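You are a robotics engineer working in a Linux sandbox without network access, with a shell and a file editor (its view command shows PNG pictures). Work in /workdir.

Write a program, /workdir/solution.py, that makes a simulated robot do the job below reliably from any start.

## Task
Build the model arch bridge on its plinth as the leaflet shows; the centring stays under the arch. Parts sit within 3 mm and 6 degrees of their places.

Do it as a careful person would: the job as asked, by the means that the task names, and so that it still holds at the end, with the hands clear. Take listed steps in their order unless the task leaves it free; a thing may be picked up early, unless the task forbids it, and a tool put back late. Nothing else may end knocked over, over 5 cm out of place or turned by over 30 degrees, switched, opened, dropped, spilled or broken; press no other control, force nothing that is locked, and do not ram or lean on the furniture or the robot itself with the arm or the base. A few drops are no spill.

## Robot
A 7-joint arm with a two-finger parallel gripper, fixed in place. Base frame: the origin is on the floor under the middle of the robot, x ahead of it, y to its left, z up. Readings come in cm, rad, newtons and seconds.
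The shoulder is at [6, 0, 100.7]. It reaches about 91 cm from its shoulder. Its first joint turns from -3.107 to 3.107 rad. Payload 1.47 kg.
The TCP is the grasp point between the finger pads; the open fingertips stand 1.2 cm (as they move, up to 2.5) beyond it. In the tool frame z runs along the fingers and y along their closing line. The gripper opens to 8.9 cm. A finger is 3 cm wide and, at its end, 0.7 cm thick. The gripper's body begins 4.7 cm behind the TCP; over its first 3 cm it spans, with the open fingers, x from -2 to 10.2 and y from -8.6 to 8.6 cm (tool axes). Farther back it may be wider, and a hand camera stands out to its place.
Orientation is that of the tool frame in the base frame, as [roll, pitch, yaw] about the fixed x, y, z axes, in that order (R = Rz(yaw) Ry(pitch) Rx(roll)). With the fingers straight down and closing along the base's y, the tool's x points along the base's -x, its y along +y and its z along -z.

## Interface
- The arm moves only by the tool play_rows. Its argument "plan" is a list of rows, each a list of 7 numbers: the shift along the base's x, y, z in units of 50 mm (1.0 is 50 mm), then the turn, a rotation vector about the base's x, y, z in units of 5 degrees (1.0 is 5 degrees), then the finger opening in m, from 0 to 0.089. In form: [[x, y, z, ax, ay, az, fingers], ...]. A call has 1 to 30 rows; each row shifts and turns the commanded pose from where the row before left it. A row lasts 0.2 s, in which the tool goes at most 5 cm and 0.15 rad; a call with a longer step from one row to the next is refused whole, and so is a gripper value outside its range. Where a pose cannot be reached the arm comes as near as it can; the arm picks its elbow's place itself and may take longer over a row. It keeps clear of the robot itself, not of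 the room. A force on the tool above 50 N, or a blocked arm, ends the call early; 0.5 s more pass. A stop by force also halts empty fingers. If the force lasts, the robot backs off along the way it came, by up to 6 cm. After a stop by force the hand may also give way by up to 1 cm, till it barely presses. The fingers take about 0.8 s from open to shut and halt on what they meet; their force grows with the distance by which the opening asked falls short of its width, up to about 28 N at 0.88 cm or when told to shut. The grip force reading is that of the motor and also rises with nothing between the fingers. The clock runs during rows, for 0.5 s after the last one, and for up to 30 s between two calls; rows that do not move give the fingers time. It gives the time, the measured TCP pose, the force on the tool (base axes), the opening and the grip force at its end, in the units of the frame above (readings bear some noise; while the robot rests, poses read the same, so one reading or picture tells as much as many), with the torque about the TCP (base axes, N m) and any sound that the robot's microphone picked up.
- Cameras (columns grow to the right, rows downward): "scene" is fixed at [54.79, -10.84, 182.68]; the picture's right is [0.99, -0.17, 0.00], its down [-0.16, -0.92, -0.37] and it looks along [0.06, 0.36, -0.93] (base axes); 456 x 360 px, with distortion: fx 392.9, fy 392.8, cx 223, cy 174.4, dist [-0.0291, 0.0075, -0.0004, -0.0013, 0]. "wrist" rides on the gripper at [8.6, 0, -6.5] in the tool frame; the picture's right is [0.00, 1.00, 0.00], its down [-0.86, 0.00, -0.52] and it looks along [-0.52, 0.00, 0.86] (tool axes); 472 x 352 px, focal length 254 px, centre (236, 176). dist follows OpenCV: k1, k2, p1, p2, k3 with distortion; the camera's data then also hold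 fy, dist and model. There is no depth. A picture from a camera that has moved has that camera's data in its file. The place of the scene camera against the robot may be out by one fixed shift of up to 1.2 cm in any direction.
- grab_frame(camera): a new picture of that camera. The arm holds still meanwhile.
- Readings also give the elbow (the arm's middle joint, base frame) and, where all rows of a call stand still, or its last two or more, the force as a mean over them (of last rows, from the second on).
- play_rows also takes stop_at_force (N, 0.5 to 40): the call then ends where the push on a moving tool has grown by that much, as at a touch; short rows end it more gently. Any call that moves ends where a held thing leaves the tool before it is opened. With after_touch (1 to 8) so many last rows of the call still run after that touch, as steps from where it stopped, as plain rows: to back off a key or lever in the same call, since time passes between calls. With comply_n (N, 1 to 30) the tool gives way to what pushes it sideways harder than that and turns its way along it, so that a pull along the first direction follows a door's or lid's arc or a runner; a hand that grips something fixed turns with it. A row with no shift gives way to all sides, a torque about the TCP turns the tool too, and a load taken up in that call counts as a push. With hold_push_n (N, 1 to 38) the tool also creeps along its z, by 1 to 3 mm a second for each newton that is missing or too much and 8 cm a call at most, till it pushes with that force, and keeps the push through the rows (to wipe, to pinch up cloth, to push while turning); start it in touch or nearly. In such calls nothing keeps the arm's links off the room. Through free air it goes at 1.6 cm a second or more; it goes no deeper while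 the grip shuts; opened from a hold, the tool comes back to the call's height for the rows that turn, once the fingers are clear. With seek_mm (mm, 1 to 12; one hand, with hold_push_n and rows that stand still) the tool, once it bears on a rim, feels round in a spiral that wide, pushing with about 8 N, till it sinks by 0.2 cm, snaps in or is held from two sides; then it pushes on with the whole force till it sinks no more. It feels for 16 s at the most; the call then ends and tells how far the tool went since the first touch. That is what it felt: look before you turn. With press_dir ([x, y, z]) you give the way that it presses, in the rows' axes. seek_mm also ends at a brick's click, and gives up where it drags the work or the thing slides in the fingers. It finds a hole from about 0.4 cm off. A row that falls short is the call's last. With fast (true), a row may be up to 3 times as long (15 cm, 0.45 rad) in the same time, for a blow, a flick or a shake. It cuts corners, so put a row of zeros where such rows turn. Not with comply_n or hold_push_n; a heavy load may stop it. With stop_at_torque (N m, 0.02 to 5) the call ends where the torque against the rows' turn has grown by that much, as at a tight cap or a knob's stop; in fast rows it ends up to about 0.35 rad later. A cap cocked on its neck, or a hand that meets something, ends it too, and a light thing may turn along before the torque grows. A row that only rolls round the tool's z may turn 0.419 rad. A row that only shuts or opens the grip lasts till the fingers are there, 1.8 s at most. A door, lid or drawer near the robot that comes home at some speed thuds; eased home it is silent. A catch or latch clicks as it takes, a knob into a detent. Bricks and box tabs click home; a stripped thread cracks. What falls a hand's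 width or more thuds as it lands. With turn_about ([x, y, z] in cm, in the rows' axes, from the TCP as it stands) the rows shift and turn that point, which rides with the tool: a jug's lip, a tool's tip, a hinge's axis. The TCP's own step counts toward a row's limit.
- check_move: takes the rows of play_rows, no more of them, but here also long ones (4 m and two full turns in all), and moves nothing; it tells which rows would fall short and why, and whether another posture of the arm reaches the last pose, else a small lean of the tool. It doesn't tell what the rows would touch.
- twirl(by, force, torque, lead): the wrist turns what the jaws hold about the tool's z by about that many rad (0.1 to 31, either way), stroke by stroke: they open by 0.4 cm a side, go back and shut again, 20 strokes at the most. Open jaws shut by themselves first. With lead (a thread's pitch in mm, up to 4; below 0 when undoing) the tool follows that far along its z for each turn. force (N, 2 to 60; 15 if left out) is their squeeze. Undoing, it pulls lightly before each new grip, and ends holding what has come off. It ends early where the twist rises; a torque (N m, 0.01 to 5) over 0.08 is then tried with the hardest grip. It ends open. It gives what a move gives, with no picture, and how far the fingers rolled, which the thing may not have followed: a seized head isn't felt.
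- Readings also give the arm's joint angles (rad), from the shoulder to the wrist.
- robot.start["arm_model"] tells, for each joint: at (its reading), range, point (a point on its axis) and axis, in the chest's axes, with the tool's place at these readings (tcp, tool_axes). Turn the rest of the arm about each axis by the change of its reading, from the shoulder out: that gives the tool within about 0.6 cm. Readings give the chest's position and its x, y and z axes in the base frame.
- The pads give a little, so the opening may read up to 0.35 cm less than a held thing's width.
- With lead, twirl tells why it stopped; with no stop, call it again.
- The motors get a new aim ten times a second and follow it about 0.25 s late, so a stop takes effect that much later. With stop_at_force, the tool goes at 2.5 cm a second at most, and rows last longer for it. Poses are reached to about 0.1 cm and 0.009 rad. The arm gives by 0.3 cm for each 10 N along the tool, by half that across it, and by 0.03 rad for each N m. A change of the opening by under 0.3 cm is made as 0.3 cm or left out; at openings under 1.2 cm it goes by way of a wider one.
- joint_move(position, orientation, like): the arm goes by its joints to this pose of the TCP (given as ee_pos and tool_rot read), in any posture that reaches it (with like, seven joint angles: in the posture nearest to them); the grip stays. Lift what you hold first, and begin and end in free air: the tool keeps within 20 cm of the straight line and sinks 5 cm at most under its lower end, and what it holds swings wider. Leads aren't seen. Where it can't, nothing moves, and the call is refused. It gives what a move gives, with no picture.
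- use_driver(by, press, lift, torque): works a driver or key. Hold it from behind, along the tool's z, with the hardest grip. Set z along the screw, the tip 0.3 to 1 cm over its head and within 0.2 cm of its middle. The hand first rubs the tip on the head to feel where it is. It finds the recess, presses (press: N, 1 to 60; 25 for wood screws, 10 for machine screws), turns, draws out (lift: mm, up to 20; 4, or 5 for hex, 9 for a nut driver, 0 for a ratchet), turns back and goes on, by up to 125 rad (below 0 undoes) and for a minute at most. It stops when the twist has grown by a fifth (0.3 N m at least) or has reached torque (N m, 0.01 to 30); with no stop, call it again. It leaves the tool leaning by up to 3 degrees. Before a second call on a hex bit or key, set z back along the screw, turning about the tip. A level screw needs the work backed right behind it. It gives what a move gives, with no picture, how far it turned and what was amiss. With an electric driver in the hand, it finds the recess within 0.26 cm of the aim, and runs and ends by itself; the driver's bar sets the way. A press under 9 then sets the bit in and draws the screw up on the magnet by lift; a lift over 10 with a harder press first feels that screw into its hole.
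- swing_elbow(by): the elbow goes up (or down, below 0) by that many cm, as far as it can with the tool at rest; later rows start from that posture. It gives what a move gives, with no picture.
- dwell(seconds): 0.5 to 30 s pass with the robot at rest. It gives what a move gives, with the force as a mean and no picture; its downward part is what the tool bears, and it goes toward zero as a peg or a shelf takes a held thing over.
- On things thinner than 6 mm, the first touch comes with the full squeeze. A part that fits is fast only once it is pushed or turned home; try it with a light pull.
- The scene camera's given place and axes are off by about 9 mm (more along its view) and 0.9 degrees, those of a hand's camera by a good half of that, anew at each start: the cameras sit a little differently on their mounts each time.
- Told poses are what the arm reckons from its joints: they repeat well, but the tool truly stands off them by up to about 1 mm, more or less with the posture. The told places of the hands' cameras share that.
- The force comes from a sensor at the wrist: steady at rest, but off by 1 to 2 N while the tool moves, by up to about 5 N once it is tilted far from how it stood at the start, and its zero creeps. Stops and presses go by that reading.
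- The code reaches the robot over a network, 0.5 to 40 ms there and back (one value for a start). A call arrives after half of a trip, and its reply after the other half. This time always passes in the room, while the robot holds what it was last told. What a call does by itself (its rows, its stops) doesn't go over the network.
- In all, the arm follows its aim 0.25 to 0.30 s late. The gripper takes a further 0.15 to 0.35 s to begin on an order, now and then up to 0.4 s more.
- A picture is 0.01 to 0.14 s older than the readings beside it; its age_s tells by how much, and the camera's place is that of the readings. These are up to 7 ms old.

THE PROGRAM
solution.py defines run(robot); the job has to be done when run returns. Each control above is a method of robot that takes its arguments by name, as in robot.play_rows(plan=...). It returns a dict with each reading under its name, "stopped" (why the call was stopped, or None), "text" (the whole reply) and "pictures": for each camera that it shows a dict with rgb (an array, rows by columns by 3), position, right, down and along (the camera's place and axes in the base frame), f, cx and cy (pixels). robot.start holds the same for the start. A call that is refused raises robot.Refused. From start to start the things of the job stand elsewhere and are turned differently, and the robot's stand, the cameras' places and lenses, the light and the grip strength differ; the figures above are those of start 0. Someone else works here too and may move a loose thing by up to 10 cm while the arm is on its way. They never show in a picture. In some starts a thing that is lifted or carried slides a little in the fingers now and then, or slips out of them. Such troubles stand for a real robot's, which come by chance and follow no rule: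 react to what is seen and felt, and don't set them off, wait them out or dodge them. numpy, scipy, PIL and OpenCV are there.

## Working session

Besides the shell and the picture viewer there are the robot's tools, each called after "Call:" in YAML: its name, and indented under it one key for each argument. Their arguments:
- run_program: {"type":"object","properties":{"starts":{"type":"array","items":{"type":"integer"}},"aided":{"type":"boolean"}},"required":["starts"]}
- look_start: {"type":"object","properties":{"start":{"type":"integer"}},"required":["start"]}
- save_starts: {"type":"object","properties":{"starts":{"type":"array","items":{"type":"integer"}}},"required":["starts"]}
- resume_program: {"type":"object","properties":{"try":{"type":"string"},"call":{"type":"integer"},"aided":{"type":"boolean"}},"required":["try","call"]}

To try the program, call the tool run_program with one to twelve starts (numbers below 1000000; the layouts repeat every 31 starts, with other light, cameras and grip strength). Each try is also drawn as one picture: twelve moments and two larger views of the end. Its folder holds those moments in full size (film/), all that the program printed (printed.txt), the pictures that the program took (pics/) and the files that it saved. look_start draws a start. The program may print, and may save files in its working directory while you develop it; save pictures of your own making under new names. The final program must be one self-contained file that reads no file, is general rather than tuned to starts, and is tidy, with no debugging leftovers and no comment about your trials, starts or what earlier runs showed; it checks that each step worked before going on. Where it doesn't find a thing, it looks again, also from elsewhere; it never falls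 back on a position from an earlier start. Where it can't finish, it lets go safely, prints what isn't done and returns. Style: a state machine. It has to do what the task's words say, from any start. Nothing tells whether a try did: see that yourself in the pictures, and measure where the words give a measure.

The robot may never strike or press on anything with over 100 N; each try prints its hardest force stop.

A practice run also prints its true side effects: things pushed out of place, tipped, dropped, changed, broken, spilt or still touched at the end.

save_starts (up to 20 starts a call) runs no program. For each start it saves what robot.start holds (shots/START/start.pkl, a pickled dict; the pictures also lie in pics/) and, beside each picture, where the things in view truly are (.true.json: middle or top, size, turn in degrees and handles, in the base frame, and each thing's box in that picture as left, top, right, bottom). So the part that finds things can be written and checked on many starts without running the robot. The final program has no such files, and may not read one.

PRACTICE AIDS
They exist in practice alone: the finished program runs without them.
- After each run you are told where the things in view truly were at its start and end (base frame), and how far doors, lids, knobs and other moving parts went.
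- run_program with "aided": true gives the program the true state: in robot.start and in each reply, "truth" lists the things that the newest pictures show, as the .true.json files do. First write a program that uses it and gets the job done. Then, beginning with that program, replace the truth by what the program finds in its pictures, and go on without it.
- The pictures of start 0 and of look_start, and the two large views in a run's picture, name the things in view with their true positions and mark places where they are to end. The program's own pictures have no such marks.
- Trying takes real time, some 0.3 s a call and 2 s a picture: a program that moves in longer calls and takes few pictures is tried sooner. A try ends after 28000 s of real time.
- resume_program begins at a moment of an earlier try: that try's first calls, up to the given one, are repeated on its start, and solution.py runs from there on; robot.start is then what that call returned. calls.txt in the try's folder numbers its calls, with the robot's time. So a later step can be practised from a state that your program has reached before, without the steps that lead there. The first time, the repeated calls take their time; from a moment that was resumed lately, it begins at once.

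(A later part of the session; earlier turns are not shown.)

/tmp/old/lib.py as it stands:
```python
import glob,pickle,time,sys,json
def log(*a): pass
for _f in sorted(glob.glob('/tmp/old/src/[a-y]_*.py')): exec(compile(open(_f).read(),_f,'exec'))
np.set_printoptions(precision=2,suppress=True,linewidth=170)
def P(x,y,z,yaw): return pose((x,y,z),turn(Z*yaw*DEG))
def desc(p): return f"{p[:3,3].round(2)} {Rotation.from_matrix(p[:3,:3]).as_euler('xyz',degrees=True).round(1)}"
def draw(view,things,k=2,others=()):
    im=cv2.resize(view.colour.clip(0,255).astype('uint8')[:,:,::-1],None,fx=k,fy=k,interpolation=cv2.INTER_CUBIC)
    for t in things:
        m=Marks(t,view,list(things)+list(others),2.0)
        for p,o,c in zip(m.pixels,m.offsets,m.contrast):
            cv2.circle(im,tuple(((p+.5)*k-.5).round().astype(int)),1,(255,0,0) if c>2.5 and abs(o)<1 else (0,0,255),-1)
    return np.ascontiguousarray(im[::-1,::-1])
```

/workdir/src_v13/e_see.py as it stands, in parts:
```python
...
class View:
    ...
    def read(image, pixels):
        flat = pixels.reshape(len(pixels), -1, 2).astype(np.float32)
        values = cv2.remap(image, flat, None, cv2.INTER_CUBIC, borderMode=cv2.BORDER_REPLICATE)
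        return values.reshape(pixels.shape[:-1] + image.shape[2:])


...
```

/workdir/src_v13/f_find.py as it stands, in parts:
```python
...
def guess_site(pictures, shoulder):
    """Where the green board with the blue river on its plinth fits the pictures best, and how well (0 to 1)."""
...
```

```bash
cd /workdir; cat lib.py pics.py; cat src/d_kit.py | sed -n 60,130p; cat runs/036_start500053/pics/000_scene.json; ls runs/036_start500053/pics | head -12; python mont.py v/m.png 1 2 0 runs/036_start500053/pics/000_scene.png runs/036_start500053/pics/000_wrist.png runs/036_start500053/pics/018_scene.png runs/036_start500053/pics/025_wrist.png
```

```text
import glob,pickle,time,sys,json
def log(*a): pass
for _f in sorted(glob.glob('/workdir/src/[a-y]_*.py')): exec(compile(open(_f).read(),_f,'exec'))
np.set_printoptions(precision=2,suppress=True,linewidth=170)
def P(x,y,z,yaw): return pose((x,y,z),turn(Z*yaw*DEG))
def desc(p): return f"{p[:3,3].round(2)} {Rotation.from_matrix(p[:3,:3]).as_euler('xyz',degrees=True).round(1)}"
def draw(view,things,k=2,others=()):
    im=cv2.resize(view.colour.clip(0,255).astype('uint8')[:,:,::-1],None,fx=k,fy=k,interpolation=cv2.INTER_CUBIC)
    for t in things:
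        m=Marks(t,view,list(things)+list(others),2.0)
        for p,o,c in zip(m.pixels,m.offsets,m.contrast):
            cv2.circle(im,tuple(((p+.5)*k-.5).round().astype(int)),1,(255,0,0) if c>2.5 and abs(o)<1 else (0,0,255),-1)
    return np.ascontiguousarray(im[::-1,::-1])
# views from the pictures saved by a run of the final build
from rec import *
import json,os
def pic_of(run,n):
    b=f'/workdir/runs/{run}/pics/{int(n):03d}_wrist'; p=json.load(open(b+'.json')); p['rgb']=cv2.imread(b+'.png')[...,::-1].copy(); return p
def pic_ids(run): return sorted(int(f[:3]) for f in os.listdir(f'/workdir/runs/{run}/pics') if f.endswith('_wrist.png'))
if __name__=='__main__':
    ims=[]
    for n in sys.argv[2:]:
        im=pic_of(sys.argv[1],n)['rgb'][...,::-1].copy(); cv2.putText(im,n,(5,20),0,.7,(0,255,255),2); ims.append(im)
    sheet(ims,3)
def replay_site(run):
    """Bench with the site and mount found from the run's first pictures."""
    ids=pic_ids(run)[1:]; start=pickle.load(open('/workdir/shots/0/start.pkl','rb'))
    class A:
        kinematics=Kinematics(start); mount=Mount(); held=None; k=0
        def look(s,*a):
            s.last_picture=pic_of(run,ids[s.k]); s.k+=1; return View(s.last_picture,8.9,s.mount)
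    b=Bench(A()); sc=json.load(open(f'/workdir/runs/{run}/pics/000_scene.json')); sc['rgb']=cv2.imread(f'/workdir/runs/{run}/pics/000_scene.png')[...,::-1].copy()
    views=b.find_site(sc,-90); views+=[b.arm.look() for _ in range(6)]
    return b,views,ids[12:]
    def frame(x, ys, z):
        return [(-x, ys[0], z), (x, ys[0], z), (x, ys[1], z), (-x, ys[1], z)]

    edges = [e for e in box_edges((-15.46, 15.46), (-4.97, 4.97), (0, FLOOR)) if e[0][2] + e[1][2] == 0]
    edges += drawn_edges(frame(15.28, (-4.74, 4.74), RAIL))
    solids = [box((-15.4, 15.4), (-4.9, 4.9), (0, FLOOR))]
    for side in (-1, 1):
        edges += drawn_edges(frame(WATER_X, np.multiply(WATER_Y, side), RAIL))
        solids += [box((-15.2, 15.2), (2.28 * side, 4.7 * side), (0, RAIL)),
                   box((13.58 * side, 15.2 * side), (-4.7, 4.7), (0, RAIL))]
    return Shape("plinth", solids, edges)


def distinct(edges):
    """Without the shallow creases, which hardly show."""
    return [edge for edge in edges if np.dot(edge[2], edge[3]) < 0.8]


def plain(name, *solids):
    """A shape that is kept clear of, but not looked for."""
    return Shape(name, list(solids), drawn_edges(solids[0].corners[:2]))


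STONE, KEYSTONE = stone_shape("arch stone", OUTER, PALE), stone_shape("keystone", KEY_OUTER, RED)
PIER, CENTRING, ROADWAY, PLINTH = pier_shape(), centring_shape(), roadway_shape(), plinth_shape()
KIT = {ROADWAY: 1, PIER: 2, CENTRING: 1, KEYSTONE: 1, STONE: 4}
BOARD = plain("board", box(BOARD_X, BOARD_Y, (-9, 0)))
DESK_TOP = plain("desk", box((-150, 150), (-22, 90), (-9, DESK)))
DESK_THINGS = plain("things on the desk", box((-150, -49), (-22, 90), (DESK, 2)), box((51, 150), (-22, 90), (DESK, 3)),
                    box((-150, 150), (30, 90), (DESK, 8)), box((-150, 150), (38, 90), (DESK, 22)))
LEAFLETS = [plain("leaflet", Solid([(x, y, z) for x in (-half, half)         # as it is, and less what may be brushed
                                    for y, z in ((12.0, DESK), (32, DESK), (20.6, 25.2), (22, 25.2))]))
            for half in (21, 20.2, 19.4)]
LEAFLET = LEAFLETS[0]
BRINK = plain("room where a falling part would miss the desk", box((-150, 150), (-150, -14.5), (-90, 90)))
UNSEEN = plain("room where parts may stand", box((-48, 48), (-22, 26), (DESK, 11)))
UNSURE = plain("room where anything may stand", box((-70, 70), (-25, 90), (DESK, 17)),
               box((-28, 28), (6, 90), (DESK, 32)))


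class Slot:
    """A part's place in the plinth's frame, the leaflet's step that fills it, and the height to line up at."""

    def __init__(self, name, shape, step, at, hover):
        self.name, self.shape, self.step, self.hover = name, shape, step, hover
        self.ways = [at] if shape is PIER else [at, at @ pose(rotation=about_z(np.pi))]

    def nearest(self, plinth, at):
        """Of the ways round that the part fits, the pose nearest to `at`."""
        return min((plinth.at @ way for way in self.ways), key=lambda way: norm(difference(at, way)[3:]))

    def miss(self, plinth, thing):
        """How far the thing's middle lies from the place (cm), and how far it is turned (rad)."""
        way = self.nearest(plinth, thing.at)
        return norm(apply(way, self.shape.middle) - thing.middle), norm(difference(thing.at, way)[3:])


def in_arch(wedges):
    x, z = on_arch(INNER * np.cos(WEDGE / 2), wedges * WEDGE)
    return pose((x, 0, FLOOR + z), about_y(wedges * WEDGE))


SLOTS = [Slot("left pier", PIER, 1, pose((-PIER_X, 0, FLOOR), about_z(np.pi)), 2.0),
         Slot("right pier", PIER, 1, pose((PIER_X, 0, FLOOR)), 2.0),
         Slot("centring", CENTRING, 2, pose((0, 0, FLOOR)), 5.5),
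         Slot("left lower stone", STONE, 3, in_arch(-2), 5.0),
         Slot("right lower stone", STONE, 3, in_arch(2), 5.0),
         Slot("left upper stone", STONE, 4, in_arch(-1), 3.5),
         Slot("right upper stone", STONE, 4, in_arch(1), 3.5),
         Slot("keystone", KEYSTONE, 5, in_arch(0), 4.0),
         Slot("roadway", ROADWAY, 6, pose((0, 0, FLOOR + PIER_TOP)), 2.5)]
{"position": [17.1, 21.78, 181.88], "right": [0.2064, -0.9785, 0.0], "down": [-0.953, -0.201, -0.2266], "along": [0.2217, 0.0468, -0.974], "f": 372.9, "cx": 223.0, "cy": 174.4, "fy": 372.8, "dist": [-0.0291, 0.0075, -0.0004, -0.0013, 0], "model": "radial", "age_s": 0.056}000_scene.json
000_scene.png
000_wrist.json
000_wrist.png
018_scene.json
018_scene.png
025_wrist.json
025_wrist.png
031_wrist.json
031_wrist.png
037_wrist.json
037_wrist.png
```

Call:
save_starts:
  starts: [500053,500050,500052]

```text
shots/500053: start.pkl, pics/000_scene.true.json, pics/000_wrist.true.json
shots/500050: start.pkl, pics/000_scene.true.json, pics/000_wrist.true.json
shots/500052: start.pkl, pics/000_scene.true.json, pics/000_wrist.true.json
```

View /workdir/v/m.png

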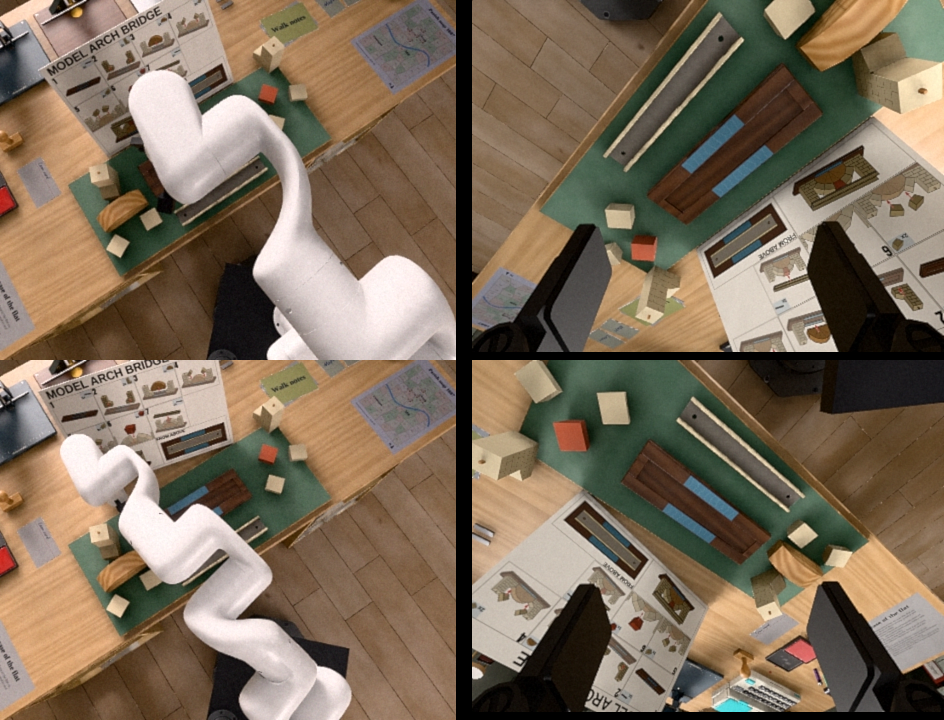

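```bash
cd /workdir; cat > t_guess.py <<'E'
from lib import *
import os,re
from multiprocessing import Pool
def load(run):
    out={}
    for cam in('scene','wrist'):
        p=json.load(open(f'{run}/pics/000_{cam}.json')); p['rgb']=cv2.imread(f'{run}/pics/000_{cam}.png')[...,::-1].copy(); out[cam]=p
    return out
SH=np.array([6,0,100.7])
def truth_by_layout():
    T={}
    for d in glob.glob('/workdir/shots/*'):
        s=int(d.split('/')[-1])
        for cam in('scene','wrist'):
            t=json.load(open(f'{d}/pics/000_{cam}.true.json'))
            for th in (t['things'] if isinstance(t,dict) else t):
                if th['name']=='bridge plinth': T[s]=th
    return T
def one(run):
    p=load(run); res=[]
    for pics in ([p['scene']],[p['wrist']],[p['scene'],p['wrist']]):
        a,s=guess_site(pics,SH); res.append((a[:3,3],np.degrees(np.arctan2(a[1,0],a[0,0])),s))
    return run,res
if __name__=='__main__':
    print(open('/workdir/shots/500053/pics/000_scene.true.json').read()[:900])
    runs=sorted(glob.glob('/workdir/runs/036_*')+glob.glob('/workdir/runs/033_*'))
    with Pool(6) as pool:
        for run,res in pool.imap(one,runs):
            print(run[-6:],' | '.join(f'{p.round(1)} {y:6.1f} {s:.2f}' for p,y,s in res))
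E
nproc; time python t_guess.py; python - <<'E'
import pickle
s=pickle.load(open('/workdir/shots/500053/start.pkl','rb')); print(s['ee_pos'],s['tool_rot'],s['joint angles'])
E
```

```text
2
{"time_s": 0.0, "things": [{"name": "bridge pier", "centre": [29.6, 55.8, 86.8], "size": [7.0, 4.4, 10.6], "yaw": 25.0, "tilt": 0, "foot_top_z": [81.5, 92.1], "box": [89, 163, 122, 201]}, {"name": "bridge pier", "centre": [74.7, 21.7, 86.8], "size": [7.0, 4.4, 10.6], "yaw": -128.0, "tilt": 0, "foot_top_z": [81.5, 92.1], "box": [253, 36, 285, 74]}, {"name": "arch centring", "centre": [23.7, 50.6, 84.7], "size": [12.9, 4.4, 6.3], "yaw": -42.0, "tilt": 0, "foot_top_z": [81.5, 87.8], "box": [96, 189, 150, 233]}, {"name": "arch stone", "centre": [14.8, 49.3, 82.9], "size": [4.3, 4.4, 2.7], "yaw": 74.0, "tilt": 0, "foot_top_z": [81.5, 84.2], "box": [106, 234, 130, 258]}, {"name": "arch stone", "centre": [23.1, 42.7, 82.9], "size": [4.3, 4.4, 2.7], "yaw": 43.0, "tilt": 0, "foot_top_z": [81.5, 84.2], "box": [139, 208, 162, 231]}, {"name": "arch stone", "centre": [55.1, 15.9, 82.9], "size": [4.3,
500031 [60.4  0.2 79.1]  -91.1 0.68 | [61.  -0.5 80.9]  -89.9 0.67 | [59.7  0.1 82.8]  -91.4 0.61
500032 [62.3 25.5 82.3]  -45.1 0.74 | [60.8 25.4 82.6]  -46.2 0.57 | [62.2 25.8 81.7]  -45.9 0.63
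500033 [54.2 24.3 82.4]  -43.9 0.69 | [53.2 24.9 81.7]  -45.2 0.49 | [54.2 24.6 80.9]  -44.8 0.56
500034 [54.3 33.6 79.4]  -44.4 0.60 | [55.6 31.7 81.3]  -45.2 0.42 | [54.2 32.5 81.6]  -45.0 0.49
500035 [56.6 20.9 82.4]  -44.8 0.77 | [57.2 21.3 82. ]  -46.7 0.69 | [56.7 21.1 82.6]  -45.4 0.71
500036 [56.1 21.9 81.2]  -47.3 0.80 | [56.8 21.9 81.5]  -44.9 0.43 | [56.  21.8 82. ]  -47.0 0.59
500037 [58.3 20.8 81.4]  -44.9 0.73 | [57.5 20.9 82.1]  -45.1 0.76 | [58.2 20.8 81.6]  -44.6 0.73
500038 [55.8 29.3 81.8]  -44.3 0.75 | [57.7 28.3 80.3]  -44.5 0.65 | [56.5 29.1 80.6]  -44.6 0.65
500039 [55.2 33.4 80.5]  -46.7 0.63 | [54.2 32.8 81.6]  -44.9 0.66 | [54.8 33.  81. ]  -46.4 0.61
500040 [57.6 22.1 82.1]  -45.4 0.66 | [58.  20.6 81.5]  -43.7 0.76 | [58.2 20.9 81.3]  -43.7 0.62
500041 [55.3 23.3 80.9]  -44.2 0.61 | [57.9 21.1 82.5]  -46.0 0.67 | [56.4 20.2 83.5]  -44.9 0.49
500042 [57.7 24.  78.7]  -44.3 0.54 | [57.4 21.6 81.6]  -44.9 0.68 | [57.3 21.8 81.8]  -44.6 0.56
500043 [58.2 29.  82.3]  -44.4 0.80 | [57.9 27.9 80.4]  -44.7 0.73 | [57.7 28.3 80.8]  -44.8 0.59
500044 [57.3 25.3 80.5]  -44.3 0.69 | [57.4 28.5 82. ]  -44.3 0.53 | [56.3 24.1 84.8]  -45.0 0.38
500045 [46.7 30.  84. ]  -44.5 0.61 | [47.  31.6 81. ]  -44.7 0.72 | [45.9 32.  82.4]  -43.9 0.60
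500046 [56.6 38.5 81.8]  -44.1 0.73 | [55.4 39.1 81.6]  -47.7 0.46 | [57.  38.9 80.6]  -44.2 0.53
500047 [61.9 22.6 80.5]  -46.9 0.73 | [61.7 24.9 81.5]  -45.3 0.72 | [61.3 22.4 83.9]  -46.8 0.61
500048 [56.7 35.1 80.9]  -42.2 0.71 | [57.2 35.8 81.7]  -46.3 0.48 | [56.4 34.8 82.7]  -44.0 0.57
500049 [57.9 28.8 82.9]  -44.8 0.67 | [57.  29.  81.9]  -45.7 0.58 | [57.4 29.8 81.3]  -45.5 0.56
500050 [55.6 24.3 82. ]  -45.2 0.74 | [54.2 25.1 81.8]  -46.4 0.47 | [55.6 24.5 81.5]  -44.9 0.59
500051 [50.1 27.4 82.1]  -44.6 0.46 | [50.3 28.5 80.9]  -46.1 0.72 | [50.2 28.1 81.4]  -45.0 0.56
500052 [57.9 35.4 81.5]  -44.7 0.68 | [57.9 36.4 82.1]  -44.4 0.76 | [57.6 35.8 82.8]  -43.8 0.68
500053 [36.1 71.4 39.2]   43.7 0.21 | [43.7 35.7 80.7]  -44.3 0.72 | [43.4 35.7 81.1]  -44.5 0.47
500054 [64.8 28.7 81.8]  -44.4 0.57 | [65.4 28.6 81. ]  -43.0 0.65 | [64.8 28.6 81.5]  -44.5 0.60
[32.69, 32.74, 113.7] [3.142, 0.0, -3.142] [0.845, -0.162, 0.038, 1.728, 0.005, 1.576, -2.26]
real	0m58.859s
user	1m39.996s
sys	0m13.826s
```

```bash
cd /workdir; cat src/k_plan.py; cat t_road.py; sed -n 1,58p src/d_kit.py
```

```text
# ---------------------------------------------------------------- choosing what to do next

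REGRIP = 2.0                  # the cost of setting a part down once more
TOPPLE = 50 * DEG             # a roadway that lies on its side is let go at this slant, and settles on its base
JUT = 4.0                     # how far one that has to be turned over juts out beyond the board
NO_WAY = 40.0                 # the cost of a spot from which no way on is known


class Taking:
    """For each grip on a part: the cost of taking it so, the opening, and the tool's pose in the part's frame.

    Where the fingers can't come square to the part they come `askew`, if it has room to turn as they shut.
    """

    def __init__(self, kinematics, part, obstacles):
        self.part, self.grips = part, grips_for(part.shape)
        self.costs, self.openings = access(kinematics, part.shape, part.at, self.grips, obstacles)
        from_below = (part.at @ self.grips.tools @ CAMERA)[:, 2, 3] < apply(part.at, part.shape.corners)[:, 2].min()
        self.costs[from_below] = np.inf
        self.tools, self.askew = self.grips.tools.copy(), self.costs.min() == np.inf
        for angle in np.array([7, -7, 14, -14, 20, -20, 30, -30, 40, -40]) * DEG if self.askew else ():
            pivots, swivel = apply(part.at, self.grips.contacts), about_z(angle)
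            at = poses(pivots + (part.at[:3, 3] - pivots) @ swivel.T, [swivel @ part.at[:3, :3]] * len(pivots))
            costs = access(kinematics, part.shape, at, self.grips, obstacles)[0] + 6 * abs(angle)
            tools = at @ self.grips.tools
            rows = np.flatnonzero((costs < self.costs) & (np.abs(tools[:, 2, 1]) < 0.3))
            rows = rows[room_for(part.shape, at[rows], obstacles) > -0.3]
            for back in (0, 2, STAND_OFF):
                rows = rows[clearance(tools[rows] @ pose(-back * Z), hand_solids(OPEN), obstacles + [part]) > 0.2]
            self.costs[rows], self.openings[rows], self.tools[rows] = costs[rows], OPEN, inverse(part.at) @ tools[rows]


class Move:
    """Taking a part by one of its grips to a slot, or (with no slot) to a free spot on the board."""

    def __init__(self, taking, k, target, slot=None):
        self.part, self.askew, self.target, self.slot = taking.part, taking.askew, target, slot
        self.grip, self.tool, self.opening = taking.grips[[k]], taking.tools[k], taking.openings[k]
        self.catches, self.bias = 0, np.zeros(3)


def varied(shape, grips, costs, wide):
    """The rows of the cheapest grips of each kind; if `wide`, also of a deep, a middling and a shallow one."""
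    rows = leaders(-costs, grips.kinds, 2)
    if wide:
        merits = -grips.costs - 0.3 * norm(grips.contacts - shape.balance)
        rows = np.union1d(rows, leaders(merits, 20 * grips.kinds + np.round(2 * grips.costs), 1))
    return rows[costs[rows] < np.inf]


def room_for(shape, spots, obstacles):
    """How far the shape at each spot lies from all but the board and the desk."""
    things = [thing for thing in obstacles if thing.shape not in (BOARD, DESK_TOP)]
    return clearance(spots, [(solid, 0.0) for solid in shape.solids], things, 3.5)


class Planner:
    """Chooses the parts, their grips and where they go."""

    def __init__(self, bench):
        self.bench, self.kinematics = bench, bench.arm.kinematics
        self.failed = []          # tool poses at which taking a part has failed
        self.visited = []         # poses at which a part has been set aside

    def taking(self, part):
        """The ways to take the part; those like one that has failed there cost more."""
        taking = Taking(self.kinematics, part, self.bench.obstacles(but=part))
        for tool in self.failed:
            apart = part.at @ taking.tools - tool
            taking.costs += 1.5 * (norm(apart[:, :3, :3]).max(1) < 0.3) * (norm(apart[:, :3, 3]) < 3)
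        return taking

    def leaving(self, slot, obstacles=None, part=None):
        """Each grip's cost for leaving a part in the slot (by default, when its turn has come), and the part's pose.

        If the part is given, turning it on the way costs the more, the longer it is.
        """
        plinth, shape, grips = self.bench.plinth.at, slot.shape, grips_for(slot.shape)
        earlier = [Thing(other.shape, plinth @ other.ways[0]) for other in SLOTS if other.step < slot.step]
        obstacles, targets = obstacles or self.bench.fixtures() + earlier, plinth @ np.array(slot.ways)
        costs = np.array([access(self.kinematics, shape, at, grips, obstacles)[0]
                          + (norm(difference(part.at, at)[3:]) * shape.radius ** 2 / 400 if part else 0)
                          for at in targets])
        return np.where(grips.costs < MAKESHIFT, costs.min(0), np.inf), targets[costs.argmin(0)]

    def free_spots(self, shape, grips, obstacles):
        """Poses in which the shape can lie free, at a few places to which these grips can bring it, and their costs.

        The places lie on the board, or else on the desk at its ends.
        """
        site, rests = self.bench.site, shape.resting_turns(18 * DEG)
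        places = np.array([(x, y, DESK * (abs(x) > BOARD_X[1])) for x in range(-44, 45, 2) for y in range(-13, 8, 2)])
        if shape is ROADWAY:
            rests = np.concatenate([rests, turn(np.outer((-1, 1), TOPPLE * X))])
        turns = (about_z(np.arange(12) * 30 * DEG)[:, None] @ rests).reshape(-1, 3, 3)
        place, turns = np.repeat(np.arange(len(places)), len(turns)), np.tile(turns, (len(places), 1, 1))
        origins = places[place] - turns @ shape.middle
        origins[:, 2] = places[place, 2] - np.min(turns[:, 2] @ shape.corners.T, axis=1)
        spots, on_desk = site @ poses(origins, turns), places[place, 2] < 0
        x, y, _ = (shape.corners @ turns.transpose(0, 2, 1) + origins[:, None]).T
        rims = np.min([(BOARD_X[1] - np.abs(x)) * (1 - 2 * on_desk), y - BOARD_Y[0], BOARD_Y[1] - y], axis=(0, 1))
        room = np.minimum(room_for(shape, spots, obstacles), rims + 0.5)
        worth = room.reshape(len(places), -1).max(1) + room.reshape(len(places), -1).mean(1) + 2 * places[:, 2]
        worth -= 0.24 * np.abs(norm(apply(site, places) - self.kinematics.shoulder) - 55)
        rows = np.flatnonzero(room > 1)
        usable = np.unique(place[rows[self.at_spots(shape, spots[rows], grips, obstacles, 0.04).min(1) < np.inf]])
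        chosen = usable[leaders(worth[usable], np.round(places[usable, :2] / 9) @ [100, 1], 1)[:5]]
        keep = np.isin(place, chosen) & (room > 1)
        return spots[keep], (0.3 * (3.5 - room) + 0.5 * (turns[:, 2, 2] < 0.9) + on_desk)[keep]

    def leaning_spots(self, shape, obstacles):
        """Poses in which the shape stands on the desk and leans on an end of the board, and a cost for each.

        There a part that has been laid down by its top and bottom can be taken by its front and back.
        """
        spots = []
        for x, y, side, way_up in itertools.product(BOARD_X, np.arange(-10, 6, 3), (-1, 1), (-1, 1)):
            normal, slope = unit(Z + np.sign(x) * X), unit(Z - np.sign(x) * X)
            axes = np.c_[side * way_up * np.cross(normal, slope), side * normal, way_up * slope]
            at = pose((x, y, 0) + HALF * normal, axes)
            spots.append(shifted(at, (DESK - apply(at, shape.corners)[:, 2].min()) / slope[2] * slope))
        spots = self.bench.site @ np.array(spots)
        room = room_for(shape, spots, obstacles)
        return spots[room > 1], 0.3 * (3.5 - room[room > 1]) + 3

    def jutting_spots(self, shape, obstacles):
        """Poses in which one end of the shape juts out over the desk's front edge, and a cost for each.

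        There the roadway can be taken end on, and so be turned over; the hand needs room between it and the robot.
        """
        spots = [pose((x, BOARD_Y[0] - JUT, shape.middle[2]), about_z(yaw * DEG) @ turn(roll * X))
                 @ pose(-shape.middle - shape.corners[:, 0].min() * X)
                 for x, yaw, roll in itertools.product(range(-28, 29, 4), range(60, 121, 15), (0, np.pi))]
        on_board = [np.all(within(apply(at, shape.corners)[:, 0], BOARD_X)) for at in spots]
        spots = self.bench.site @ np.array(spots)[on_board]
        room = room_for(shape, spots, obstacles)
        ends = spots[:, :3, 3] + shape.corners[:, 0].min() * spots[:, :3, 0]
        cramped = np.maximum(45 - norm((ends - self.kinematics.shoulder)[:, :2]), 0) / 2
        return spots[room > 2], (0.3 * (3.5 - room) + cramped + 2)[room > 2]

    def at_spots(self, shape, spots, grips, obstacles, least):
        """The cost of each grip (columns) at each spot (rows)."""
        count = len(grips.costs)
        at, rows = np.repeat(spots, count, 0), np.tile(np.arange(count), len(spots))
        return access(self.kinematics, shape, at, grips[rows], obstacles, least)[0].reshape(len(spots), count)

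    def best_spot(self, part, grips, costs):
        """The free spot from which the part can best go on to its slot, and which of the grips takes it there."""
        shape, obstacles = part.shape, self.bench.obstacles(but=part)
        if costs.min() == np.inf:
            return None, None
        cheapest = leaders(-costs, grips.kinds, 1)[:3]
        spots, stays = self.free_spots(shape, grips[cheapest[costs[cheapest] < np.inf]], obstacles)
        if shape in (CENTRING, ROADWAY):
            special = self.leaning_spots if shape is CENTRING else self.jutting_spots
            spots, stays = map(np.concatenate, zip((spots, stays), special(shape, obstacles)))
        if not len(spots):
            return None, None
        slots = [slot for slot in SLOTS if slot.shape is shape]
        slots = [slot for slot in slots if not self.bench.part_in(slot)] or slots
        leaving = np.min([self.leaving(slot)[0] for slot in slots if slot.step == slots[0].step], axis=0)
        every, extra = grips_for(shape), stays + norm(spots[:, :3, 3] - part.middle) / 80
        for used in self.visited + [part.at]:
            extra += 4 * (norm((spots - used)[:, :3, :3]).max(1) < 0.2) * (norm((spots - used)[:, :3, 3]) < 3)
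        for wide in (False, True):
            firsts = varied(shape, grips, costs, wide)
            lasts = varied(shape, every, np.minimum(leaving, NO_WAY + every.costs) if wide else leaving, wide)
            down = self.at_spots(shape, spots, grips[firsts], obstacles, 0.04)
            up = self.at_spots(shape, spots, every[lasts], obstacles, 0.15)
            onward, table = np.min(up + leaving[lasts], axis=1, initial=NO_WAY), np.hstack([up, down])
            if shape is ROADWAY:
                onward[within(spots[:, 2, 2], np.cos([TOPPLE + 0.1, TOPPLE - 0.1]))] = 4 * REGRIP
            for _ in range(2):
                by_grip = np.min(table + (stays + onward)[:, None], axis=0)
                onward = np.minimum(onward, np.min(table + by_grip, axis=1) + REGRIP)
            totals = down + costs[firsts] + (extra + onward)[:, None]
            best, k = np.unravel_index(np.argmin(totals), totals.shape)
            log("best spot", totals[best, k], onward[best], len(spots), table.shape[1])
            if totals[best, k] < NO_WAY:
                break
        return (spots[best], firsts[k]) if totals[best, k] < np.inf else (None, None)

    def to_a_spot(self, taking):
        spot, k = self.best_spot(taking.part, taking.grips, taking.costs)
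        return None if spot is None else Move(taking, k, spot)

    def aside(self, parts):
        """A move that takes the first of the parts that can be taken out of the way."""
        for part in parts:
            move = self.to_a_spot(self.taking(part))
            if move:
                return move
        raise Trouble("no part can be reached")

    def next_move(self):
        """The next move, or None when the bridge stands."""
        bench = self.bench
        empty = [slot for slot in SLOTS if not bench.part_in(slot)]
        if not empty:
            return None
        step, shape = empty[0].step, empty[0].shape
        early = [bench.part_in(slot) for slot in SLOTS if slot.step > step and slot not in empty]
        loose = [part for part in bench.parts if part not in bench.built()]
        astray = [part for part in loose if bench.on_plinth(part)]
        in_the_way = sorted(early + astray, key=lambda part: -part.middle[2])
        if early or any(part.shape is not shape for part in astray):
            return self.aside(in_the_way)
        slots = [slot for slot in empty if slot.shape is shape]
        parts = in_the_way[:1] or [part for part in loose if part.shape is shape]
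        takings, leavings = [self.taking(part) for part in parts], [self.leaving(slot)[0] for slot in slots]
        table = np.array([[min(np.min(taking.costs + leaving), 8 + taking.costs.min(), 30) for leaving in leavings]
                          for taking in takings]) + [0 if slot.step == step else 100 for slot in slots]
        log("table", [slot.name for slot in slots], table.tolist())
        for i, j in sorted(zip(*linear_sum_assignment(table)), key=lambda pair: table[pair]):
            if slots[j].step == step:
                taking, (costs, targets) = takings[i], self.leaving(slots[j], bench.obstacles(but=parts[i]), parts[i])
                k = np.argmin(taking.costs + costs)
                if not taking.askew and taking.costs[k] + costs[k] < 12 + taking.costs.min():
                    return Move(taking, k, targets[k], slots[j])
                move = self.to_a_spot(taking) if costs.min() < np.inf else None
                if move:
                    return move
        return self.aside(self.hindering(parts, [slot for slot in slots if slot.step == step], loose))

    def hindering(self, parts, slots, loose):
        """The loose parts that keep the hand from the parts or from their slots, the nearest first."""
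        bench = self.bench
        others = [part for part in loose if part not in parts]
        fixed = [thing for thing in bench.obstacles() if thing not in loose]
        places = [part.middle for part in parts if self.taking(part).costs.min() == np.inf
                  and Taking(self.kinematics, part, fixed).costs.min() < np.inf]
        places += [apply(bench.plinth.at @ slot.ways[0], slot.shape.middle) for slot in slots
                   if self.leaving(slot, fixed + others)[0].min() == np.inf]
        return sorted(others, key=lambda part: part.distance(np.array(places)).min())[:3] if places else []
# roadway search in the recorded first surveys
from lib import *
import rec,lib
for f in sorted(glob.glob('runs/02[78]*/rec.pkl'))+sorted(glob.glob('runs/032*/rec.pkl')):
    r=pickle.load(open(f,'rb'))['rec']
    try: x=next(x for x in r if len(x['parts'])>=9)
    except StopIteration: continue
    site=x['site']; vs=[]
    for y in r[1:12]:
        y['pic']['rgb']=cv2.imdecode(y['pic']['rgb'],1); y['mount']=x['mount']; vs.append(rec.view_of(y))
    pl=Thing(PLINTH,site); vs[0].mount.cast=c=colour_cast(pl,vs[:5])
    for y in r[1:12]: y['cast']=c
    vs=[rec.view_of(y) for y in r[1:12]]
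    true=np.array([q['centre'] for q in r[1]['truth'] if q['name']=='roadway'][0])
    fix=[Thing(s,site) for s in(BOARD,DESK_TOP)]+[pl,Thing(LEAFLET,site@pose(4*Y))]
    out=[]
    for seed in range(3):
        g=find_parts(ROADWAY,1,vs,site,fix,[],EVERYWHERE,(),2*seed); out.append('%.2f'%norm(g[0].middle-true) if g else '-')
    print(f.split('/')[1],'%.2f'%c,out,flush=True)


# ---------------------------------------------------------------- the kit

HALF = 2.2                    # half the width of every part
WEDGE = 24 * DEG              # the angle that one stone spans
INNER, OUTER, KEY_OUTER = 7.5, 10.3, 10.8
FLOOR = 1.2                   # the floor of the plinth's pocket, over the board
RAIL = 1.7                    # the top of the rails round that pocket
ARCH_CENTRE = -1.0            # over the pocket's floor
PIER_TOP, PEG_TOP, PEG_X = 9.8, 10.6, 11.5
PIER_X = 10.0                 # from the middle of the bridge to a pier's origin
DESK = -1.5                   # the desk's top, over the board
BOARD_X, BOARD_Y = (-34.0, 34.0), (-17.5, 11.5)
WATER_X, WATER_Y = 6.04, (2.41, 4.71)
PALE, WOODEN, RED = (-0.08, 0.34), (0.1, 0.52), (0.38, 1.3)      # bounds of the log of red to green
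PLINTH_REDNESS = -0.035       # the mean of that for the plinth's water and wood


def on_arch(radius, angle):
    return radius * np.sin(angle), ARCH_CENTRE + radius * np.cos(angle)


def stone_shape(name, outer, redness):
    """The origin is the middle of the narrow face, on which the stone stands."""
    low, high = INNER * np.sin(WEDGE / 2), outer * np.sin(WEDGE / 2)
    height = (outer - INNER) * np.cos(WEDGE / 2)
    outline = [(-low, 0), (low, 0), (high, height), (-high, height)]
    return Shape(name, [slab(outline, HALF)], slab_edges(outline, HALF), redness)


def pier_shape():
    """The origin is the middle of the foot; the seat for the arch faces -x."""
    nose, seat = (np.subtract(on_arch(r, 2.5 * WEDGE), (PIER_X, 0)) for r in (INNER, OUTER))
    inside, outside = seat[0] + 0.5, -nose[0]
    outline = [(nose[0], 0), (outside, 0), (outside, PIER_TOP), (inside, PIER_TOP), (inside, seat[1]), seat, nose]
    peg = PEG_X - PIER_X
    solids = [box((inside, outside), (-HALF, HALF), (0, PIER_TOP)),
              slab([outline[0], (inside + 1, 0), (inside + 1, seat[1]), seat, nose], HALF),
              box((peg - 0.3, peg + 0.3), (-0.3, 0.3), (PIER_TOP - 1, PEG_TOP))]
    return Shape("pier", solids, distinct(slab_edges(outline, HALF)), PALE)


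def centring_shape():
    right = [(6.45, 0), (6.45, 2.78), on_arch(INNER, 1.5 * WEDGE), on_arch(INNER, 0.5 * WEDGE)]
    outline = right + [(-x, z) for x, z in right[::-1]]
    return Shape("centring", [slab(outline, HALF)], distinct(slab_edges(outline, HALF)), WOODEN)


def roadway_shape():
    ends, deck = (-13.5, 13.5), 0.7
    boxes = [(ends, (-HALF, HALF), (0, deck)), (ends, (-HALF, -1.7), (deck, 1.9)), (ends, (1.7, HALF), (deck, 1.9))]
    edges = [edge for sizes in boxes for edge in box_edges(*sizes)]
    for x in (-PEG_X, PEG_X):
        edges += drawn_edges(ring(x, deck, 0.35, 8))
    return Shape("roadway", [box(*sizes) for sizes in boxes], edges, PALE)
```

View /workdir/runs/036_start500050/film.png

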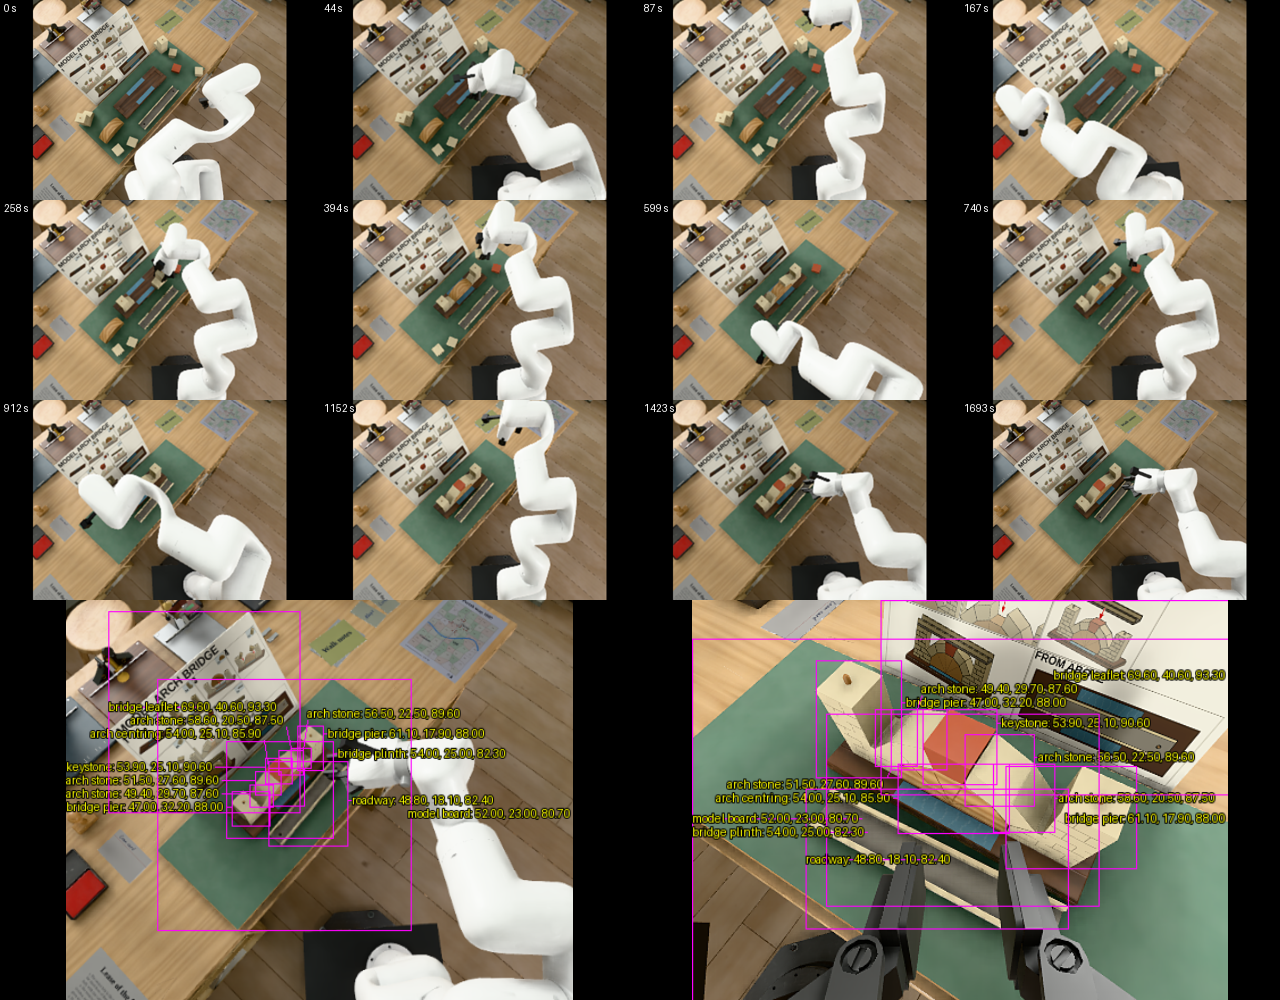

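Call:
save_starts:
  starts: [700000,700001,700002,700003,700004,700005,700006,700007,700008,700009,700010,700011,700012,700013,700014,700015,700016,700017,700018,700019]

```text
shots/700000: start.pkl, pics/000_scene.true.json, pics/000_wrist.true.json
shots/700001: start.pkl, pics/000_scene.true.json, pics/000_wrist.true.json
shots/700002: start.pkl, pics/000_scene.true.json, pics/000_wrist.true.json
shots/700003: start.pkl, pics/000_scene.true.json, pics/000_wrist.true.json
shots/700004: start.pkl, pics/000_scene.true.json, pics/000_wrist.true.json
shots/700005: start.pkl, pics/000_scene.true.json, pics/000_wrist.true.json
shots/700006: start.pkl, pics/000_scene.true.json, pics/000_wrist.true.json
shots/700007: start.pkl, pics/000_scene.true.json, pics/000_wrist.true.json
shots/700008: start.pkl, pics/000_scene.true.json, pics/000_wrist.true.json
shots/700009: start.pkl, pics/000_scene.true.json, pics/000_wrist.true.json
shots/700010: start.pkl, pics/000_scene.true.json, pics/000_wrist.true.json
shots/700011: start.pkl, pics/000_scene.true.json, pics/000_wrist.true.json
shots/700012: start.pkl, pics/000_scene.true.json, pics/000_wrist.true.json
shots/700013: start.pkl, pics/000_scene.true.json, pics/000_wrist.true.json
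shots/700014: start.pkl, pics/000_scene.true.json, pics/000_wrist.true.json
shots/700015: start.pkl, pics/000_scene.true.json, pics/000_wrist.true.json
shots/700016: start.pkl, pics/000_scene.true.json, pics/000_wrist.true.json
shots/700017: start.pkl, pics/000_scene.true.json, pics/000_wrist.true.json
shots/700018: start.pkl, pics/000_scene.true.json, pics/000_wrist.true.json
shots/700019: start.pkl, pics/000_scene.true.json, pics/000_wrist.true.json
```

```bash
cd /workdir; (python - <<'E' > guess_all.txt 2>&1 &
from t_guess import *
runs=sorted(glob.glob('/workdir/shots/*')+glob.glob('/workdir/runs/02[1237]_*')+glob.glob('/workdir/runs/03[25]_*'))
for run in runs:
    try: p=load(run)
    except Exception as e: continue
    res=[guess_site([p[c]],SH) for c in('scene','wrist')]
    print(run.split('/')[-1],' | '.join(f'{a[:3,3].round(1)} {np.degrees(np.arctan2(a[1,0],a[0,0])):6.1f} {s:.2f}' for a,s in res),flush=True)
E
); awk '$2>880' runs/036_start500050/calls.txt | awk '{k=$4; if(k!=p){if(p)printf "%s x%d @%s(%s); ",p,n,t,c; n=0;t=$2;c=$1} n++;p=k} END{print p,n}' | fold -w 220 | head -60; ls runs/036_start500050/pics | grep wrist.png | tail -50 | tr '\n' ' '; cat t_state.py | head -40
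```

```text
joint_move x6 @881.2(649); dwell x1 @887.6(655); grab_frame x1 @887.6(656); joint_move x16 @888.8(657); dwell x1 @906.8(673); grab_frame x1 @906.9(674); joint_move x14 @908.0(675); dwell x1 @923.1(689); grab_frame x1 @92
3.1(690); joint_move x3 @924.3(691); dwell x1 @927.6(694); grab_frame x1 @927.6(695); joint_move x3 @928.7(696); dwell x1 @931.7(699); grab_frame x1 @931.8(700); joint_move x15 @933.0(701); dwell x1 @949.2(716); grab_fra
me x1 @949.2(717); joint_move x5 @950.5(718); dwell x1 @955.5(723); grab_frame x1 @955.5(724); dwell x1 @986.5(725); joint_move x4 @988.5(726); dwell x1 @993.3(730); grab_frame x1 @993.3(731); joint_move x5 @994.4(732); 
dwell x1 @999.9(737); grab_frame x1 @999.9(738); joint_move x16 @1001.1(739); dwell x1 @1019.0(755); grab_frame x1 @1019.1(756); joint_move x6 @1020.3(757); dwell x1 @1026.5(763); grab_frame x1 @1026.5(764); joint_move x
6 @1028.5(765); dwell x1 @1035.5(771); grab_frame x1 @1035.6(772); joint_move x16 @1036.8(773); dwell x1 @1055.5(789); grab_frame x1 @1055.5(790); joint_move x14 @1056.8(791); dwell x1 @1072.0(805); grab_frame x1 @1072.0
(806); joint_move x3 @1073.2(807); dwell x1 @1076.3(810); grab_frame x1 @1076.4(811); joint_move x3 @1077.5(812); dwell x1 @1080.5(815); grab_frame x1 @1080.5(816); joint_move x15 @1081.8(817); dwell x1 @1097.9(832); gra
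b_frame x1 @1098.0(833); joint_move x6 @1099.2(834); dwell x1 @1105.5(840); grab_frame x1 @1105.5(841); dwell x1 @1129.3(842); play_rows x1 @1130.3(843); joint_move x4 @1131.7(844); dwell x1 @1136.9(848); grab_frame x1 @
1137.0(849); joint_move x5 @1138.9(850); dwell x1 @1145.7(855); grab_frame x1 @1145.7(856); joint_move x16 @1147.7(857); dwell x1 @1164.8(873); grab_frame x1 @1164.9(874); joint_move x6 @1166.1(875); dwell x1 @1172.3(881
); grab_frame x1 @1172.3(882); joint_move x6 @1173.8(883); dwell x1 @1181.6(889); grab_frame x1 @1181.6(890); joint_move x16 @1183.0(891); dwell x1 @1201.5(907); grab_frame x1 @1201.6(908); joint_move x14 @1202.8(909); d
well x1 @1217.8(923); grab_frame x1 @1217.9(924); joint_move x3 @1219.1(925); dwell x1 @1222.2(928); grab_frame x1 @1222.2(929); joint_move x3 @1223.4(930); dwell x1 @1226.8(933); grab_frame x1 @1226.8(934); joint_move x
15 @1228.1(935); dwell x1 @1244.2(950); grab_frame x1 @1244.3(951); joint_move x6 @1245.5(952); dwell x1 @1252.0(958); grab_frame x1 @1252.0(959); dwell x1 @1278.2(960); play_rows x1 @1279.1(961); joint_move x4 @1281.1(9
62); dwell x1 @1286.2(966); grab_frame x1 @1286.2(967); joint_move x5 @1288.2(968); dwell x1 @1294.4(973); grab_frame x1 @1294.4(974); joint_move x16 @1295.6(975); dwell x1 @1312.8(991); grab_frame x1 @1312.8(992); joint
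_move x6 @1314.0(993); dwell x1 @1320.2(999); grab_frame x1 @1320.3(1000); joint_move x6 @1321.5(1001); dwell x1 @1329.3(1007); grab_frame x1 @1329.3(1008); joint_move x16 @1330.6(1009); dwell x1 @1348.5(1025); grab_fram
e x1 @1348.5(1026); joint_move x14 @1349.9(1027); dwell x1 @1365.1(1041); grab_frame x1 @1365.1(1042); joint_move x3 @1366.3(1043); dwell x1 @1369.4(1046); grab_frame x1 @1369.4(1047); joint_move x3 @1370.5(1048); dwell 
x1 @1373.5(1051); grab_frame x1 @1373.6(1052); joint_move x15 @1374.8(1053); dwell x1 @1390.9(1068); grab_frame x1 @1391.0(1069); joint_move x6 @1392.3(1070); dwell x1 @1399.5(1076); grab_frame x1 @1399.5(1077); dwell x1
 @1423.3(1078); play_rows x1 @1424.4(1079); joint_move x4 @1426.4(1080); dwell x1 @1430.9(1084); grab_frame x1 @1430.9(1085); joint_move x5 @1432.8(1086); dwell x1 @1438.3(1091); grab_frame x1 @1438.3(1092); joint_move x
16 @1440.3(1093); dwell x1 @1457.8(1109); grab_frame x1 @1457.9(1110); joint_move x6 @1459.0(1111); dwell x1 @1465.3(1117); grab_frame x1 @1465.3(1118); joint_move x6 @1467.3(1119); dwell x1 @1474.4(1125); grab_frame x1 
@1474.4(1126); joint_move x16 @1475.6(1127); dwell x1 @1494.0(1143); grab_frame x1 @1494.0(1144); joint_move x14 @1495.3(1145); dwell x1 @1510.3(1159); grab_frame x1 @1510.3(1160); joint_move x3 @1511.5(1161); dwell x1 @
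1514.7(1164); grab_frame x1 @1514.7(1165); joint_move x3 @1515.9(1166); dwell x1 @1519.3(1169); grab_frame x1 @1519.3(1170); joint_move x15 @1520.5(1171); dwell x1 @1536.7(1186); grab_frame x1 @1536.7(1187); joint_move x
6 @1537.9(1188); dwell x1 @1544.2(1194); grab_frame x1 @1544.2(1195); dwell x1 @1563.8(1196); play_rows x1 @1564.8(1197); joint_move x4 @1566.8(1198); dwell x1 @1571.9(1202); grab_frame x1 @1571.9(1203); joint_move x5 @1
573.8(1204); dwell x1 @1579.7(1209); grab_frame x1 @1579.7(1210); joint_move x16 @1581.0(1211); dwell x1 @1599.0(1227); grab_frame x1 @1599.1(1228); joint_move x6 @1600.3(1229); dwell x1 @1607.3(1235); grab_frame x1 @160
7.3(1236); joint_move x6 @1608.5(1237); dwell x1 @1616.0(1243); grab_frame x1 @1616.0(1244); joint_move x16 @1617.2(1245); dwell x1 @1635.6(1261); grab_frame x1 @1635.7(1262); joint_move x14 @1636.8(1263); dwell x1 @1652
.7(1277); grab_frame x1 @1652.7(1278); joint_move x3 @1653.9(1279); dwell x1 @1657.0(1282); grab_frame x1 @1657.0(1283); joint_move x3 @1658.2(1284); dwell x1 @1661.8(1287); grab_frame x1 @1661.8(1288); joint_move x15 @1
663.1(1289); dwell x1 @1679.2(1304); grab_frame x1 @1679.2(1305); joint_move x6 @1680.5(1306); dwell x1 @1686.8(1312); grab_frame x1 @1686.9(1313); play_rows 1
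531_wrist.png 535_wrist.png 546_wrist.png 550_wrist.png 558_wrist.png 562_wrist.png 567_wrist.png 576_wrist.png 580_wrist.png 598_wrist.png 601_wrist.png 606_wrist.png 611_wrist.png 614_wrist.png 636_wrist.png 640_wrist.png 646_wrist.png 650_wrist.png 655_wrist.png 669_wrist.png 676_wrist.png 695_wrist.png 703_wrist.png 711_wrist.png 729_wrist.png 746_wrist.png 751_wrist.png 756_wrist.png 773_wrist.png 780_wrist.png 788_wrist.png 795_wrist.png 813_wrist.png 821_wrist.png 829_wrist.png 848_wrist.png 864_wrist.png 869_wrist.png 874_wrist.png 892_wrist.png 900_wrist.png 908_wrist.png 915_wrist.png 934_wrist.png 942_wrist.png 950_wrist.png 968_wrist.png 985_wrist.png 990_wrist.png 995_wrist.png # t_state.py <run> <idx>: a Job on the fake in a recorded state
import lib,t_fake
from lib import *
def state(run,i):
    r=pickle.load(open(f'/workdir/runs/{run}/rec.pkl','rb')); x=r['rec'][i]
    f=t_fake.Fake(r['start']); job=f.job=Job(f); b=job.bench
    b.site=x['site']; b.plinth.at=x['plinth']; b.parts=[Thing(t_fake.NAMES[n],a) for n,a in x['parts']]
    return job
def layout(run,i):
    r=pickle.load(open(f'/workdir/runs/{run}/rec.pkl','rb')); x=r['rec'][i]
    return dict(start=r['start'],site=x['site'],parts=x['parts'])
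```

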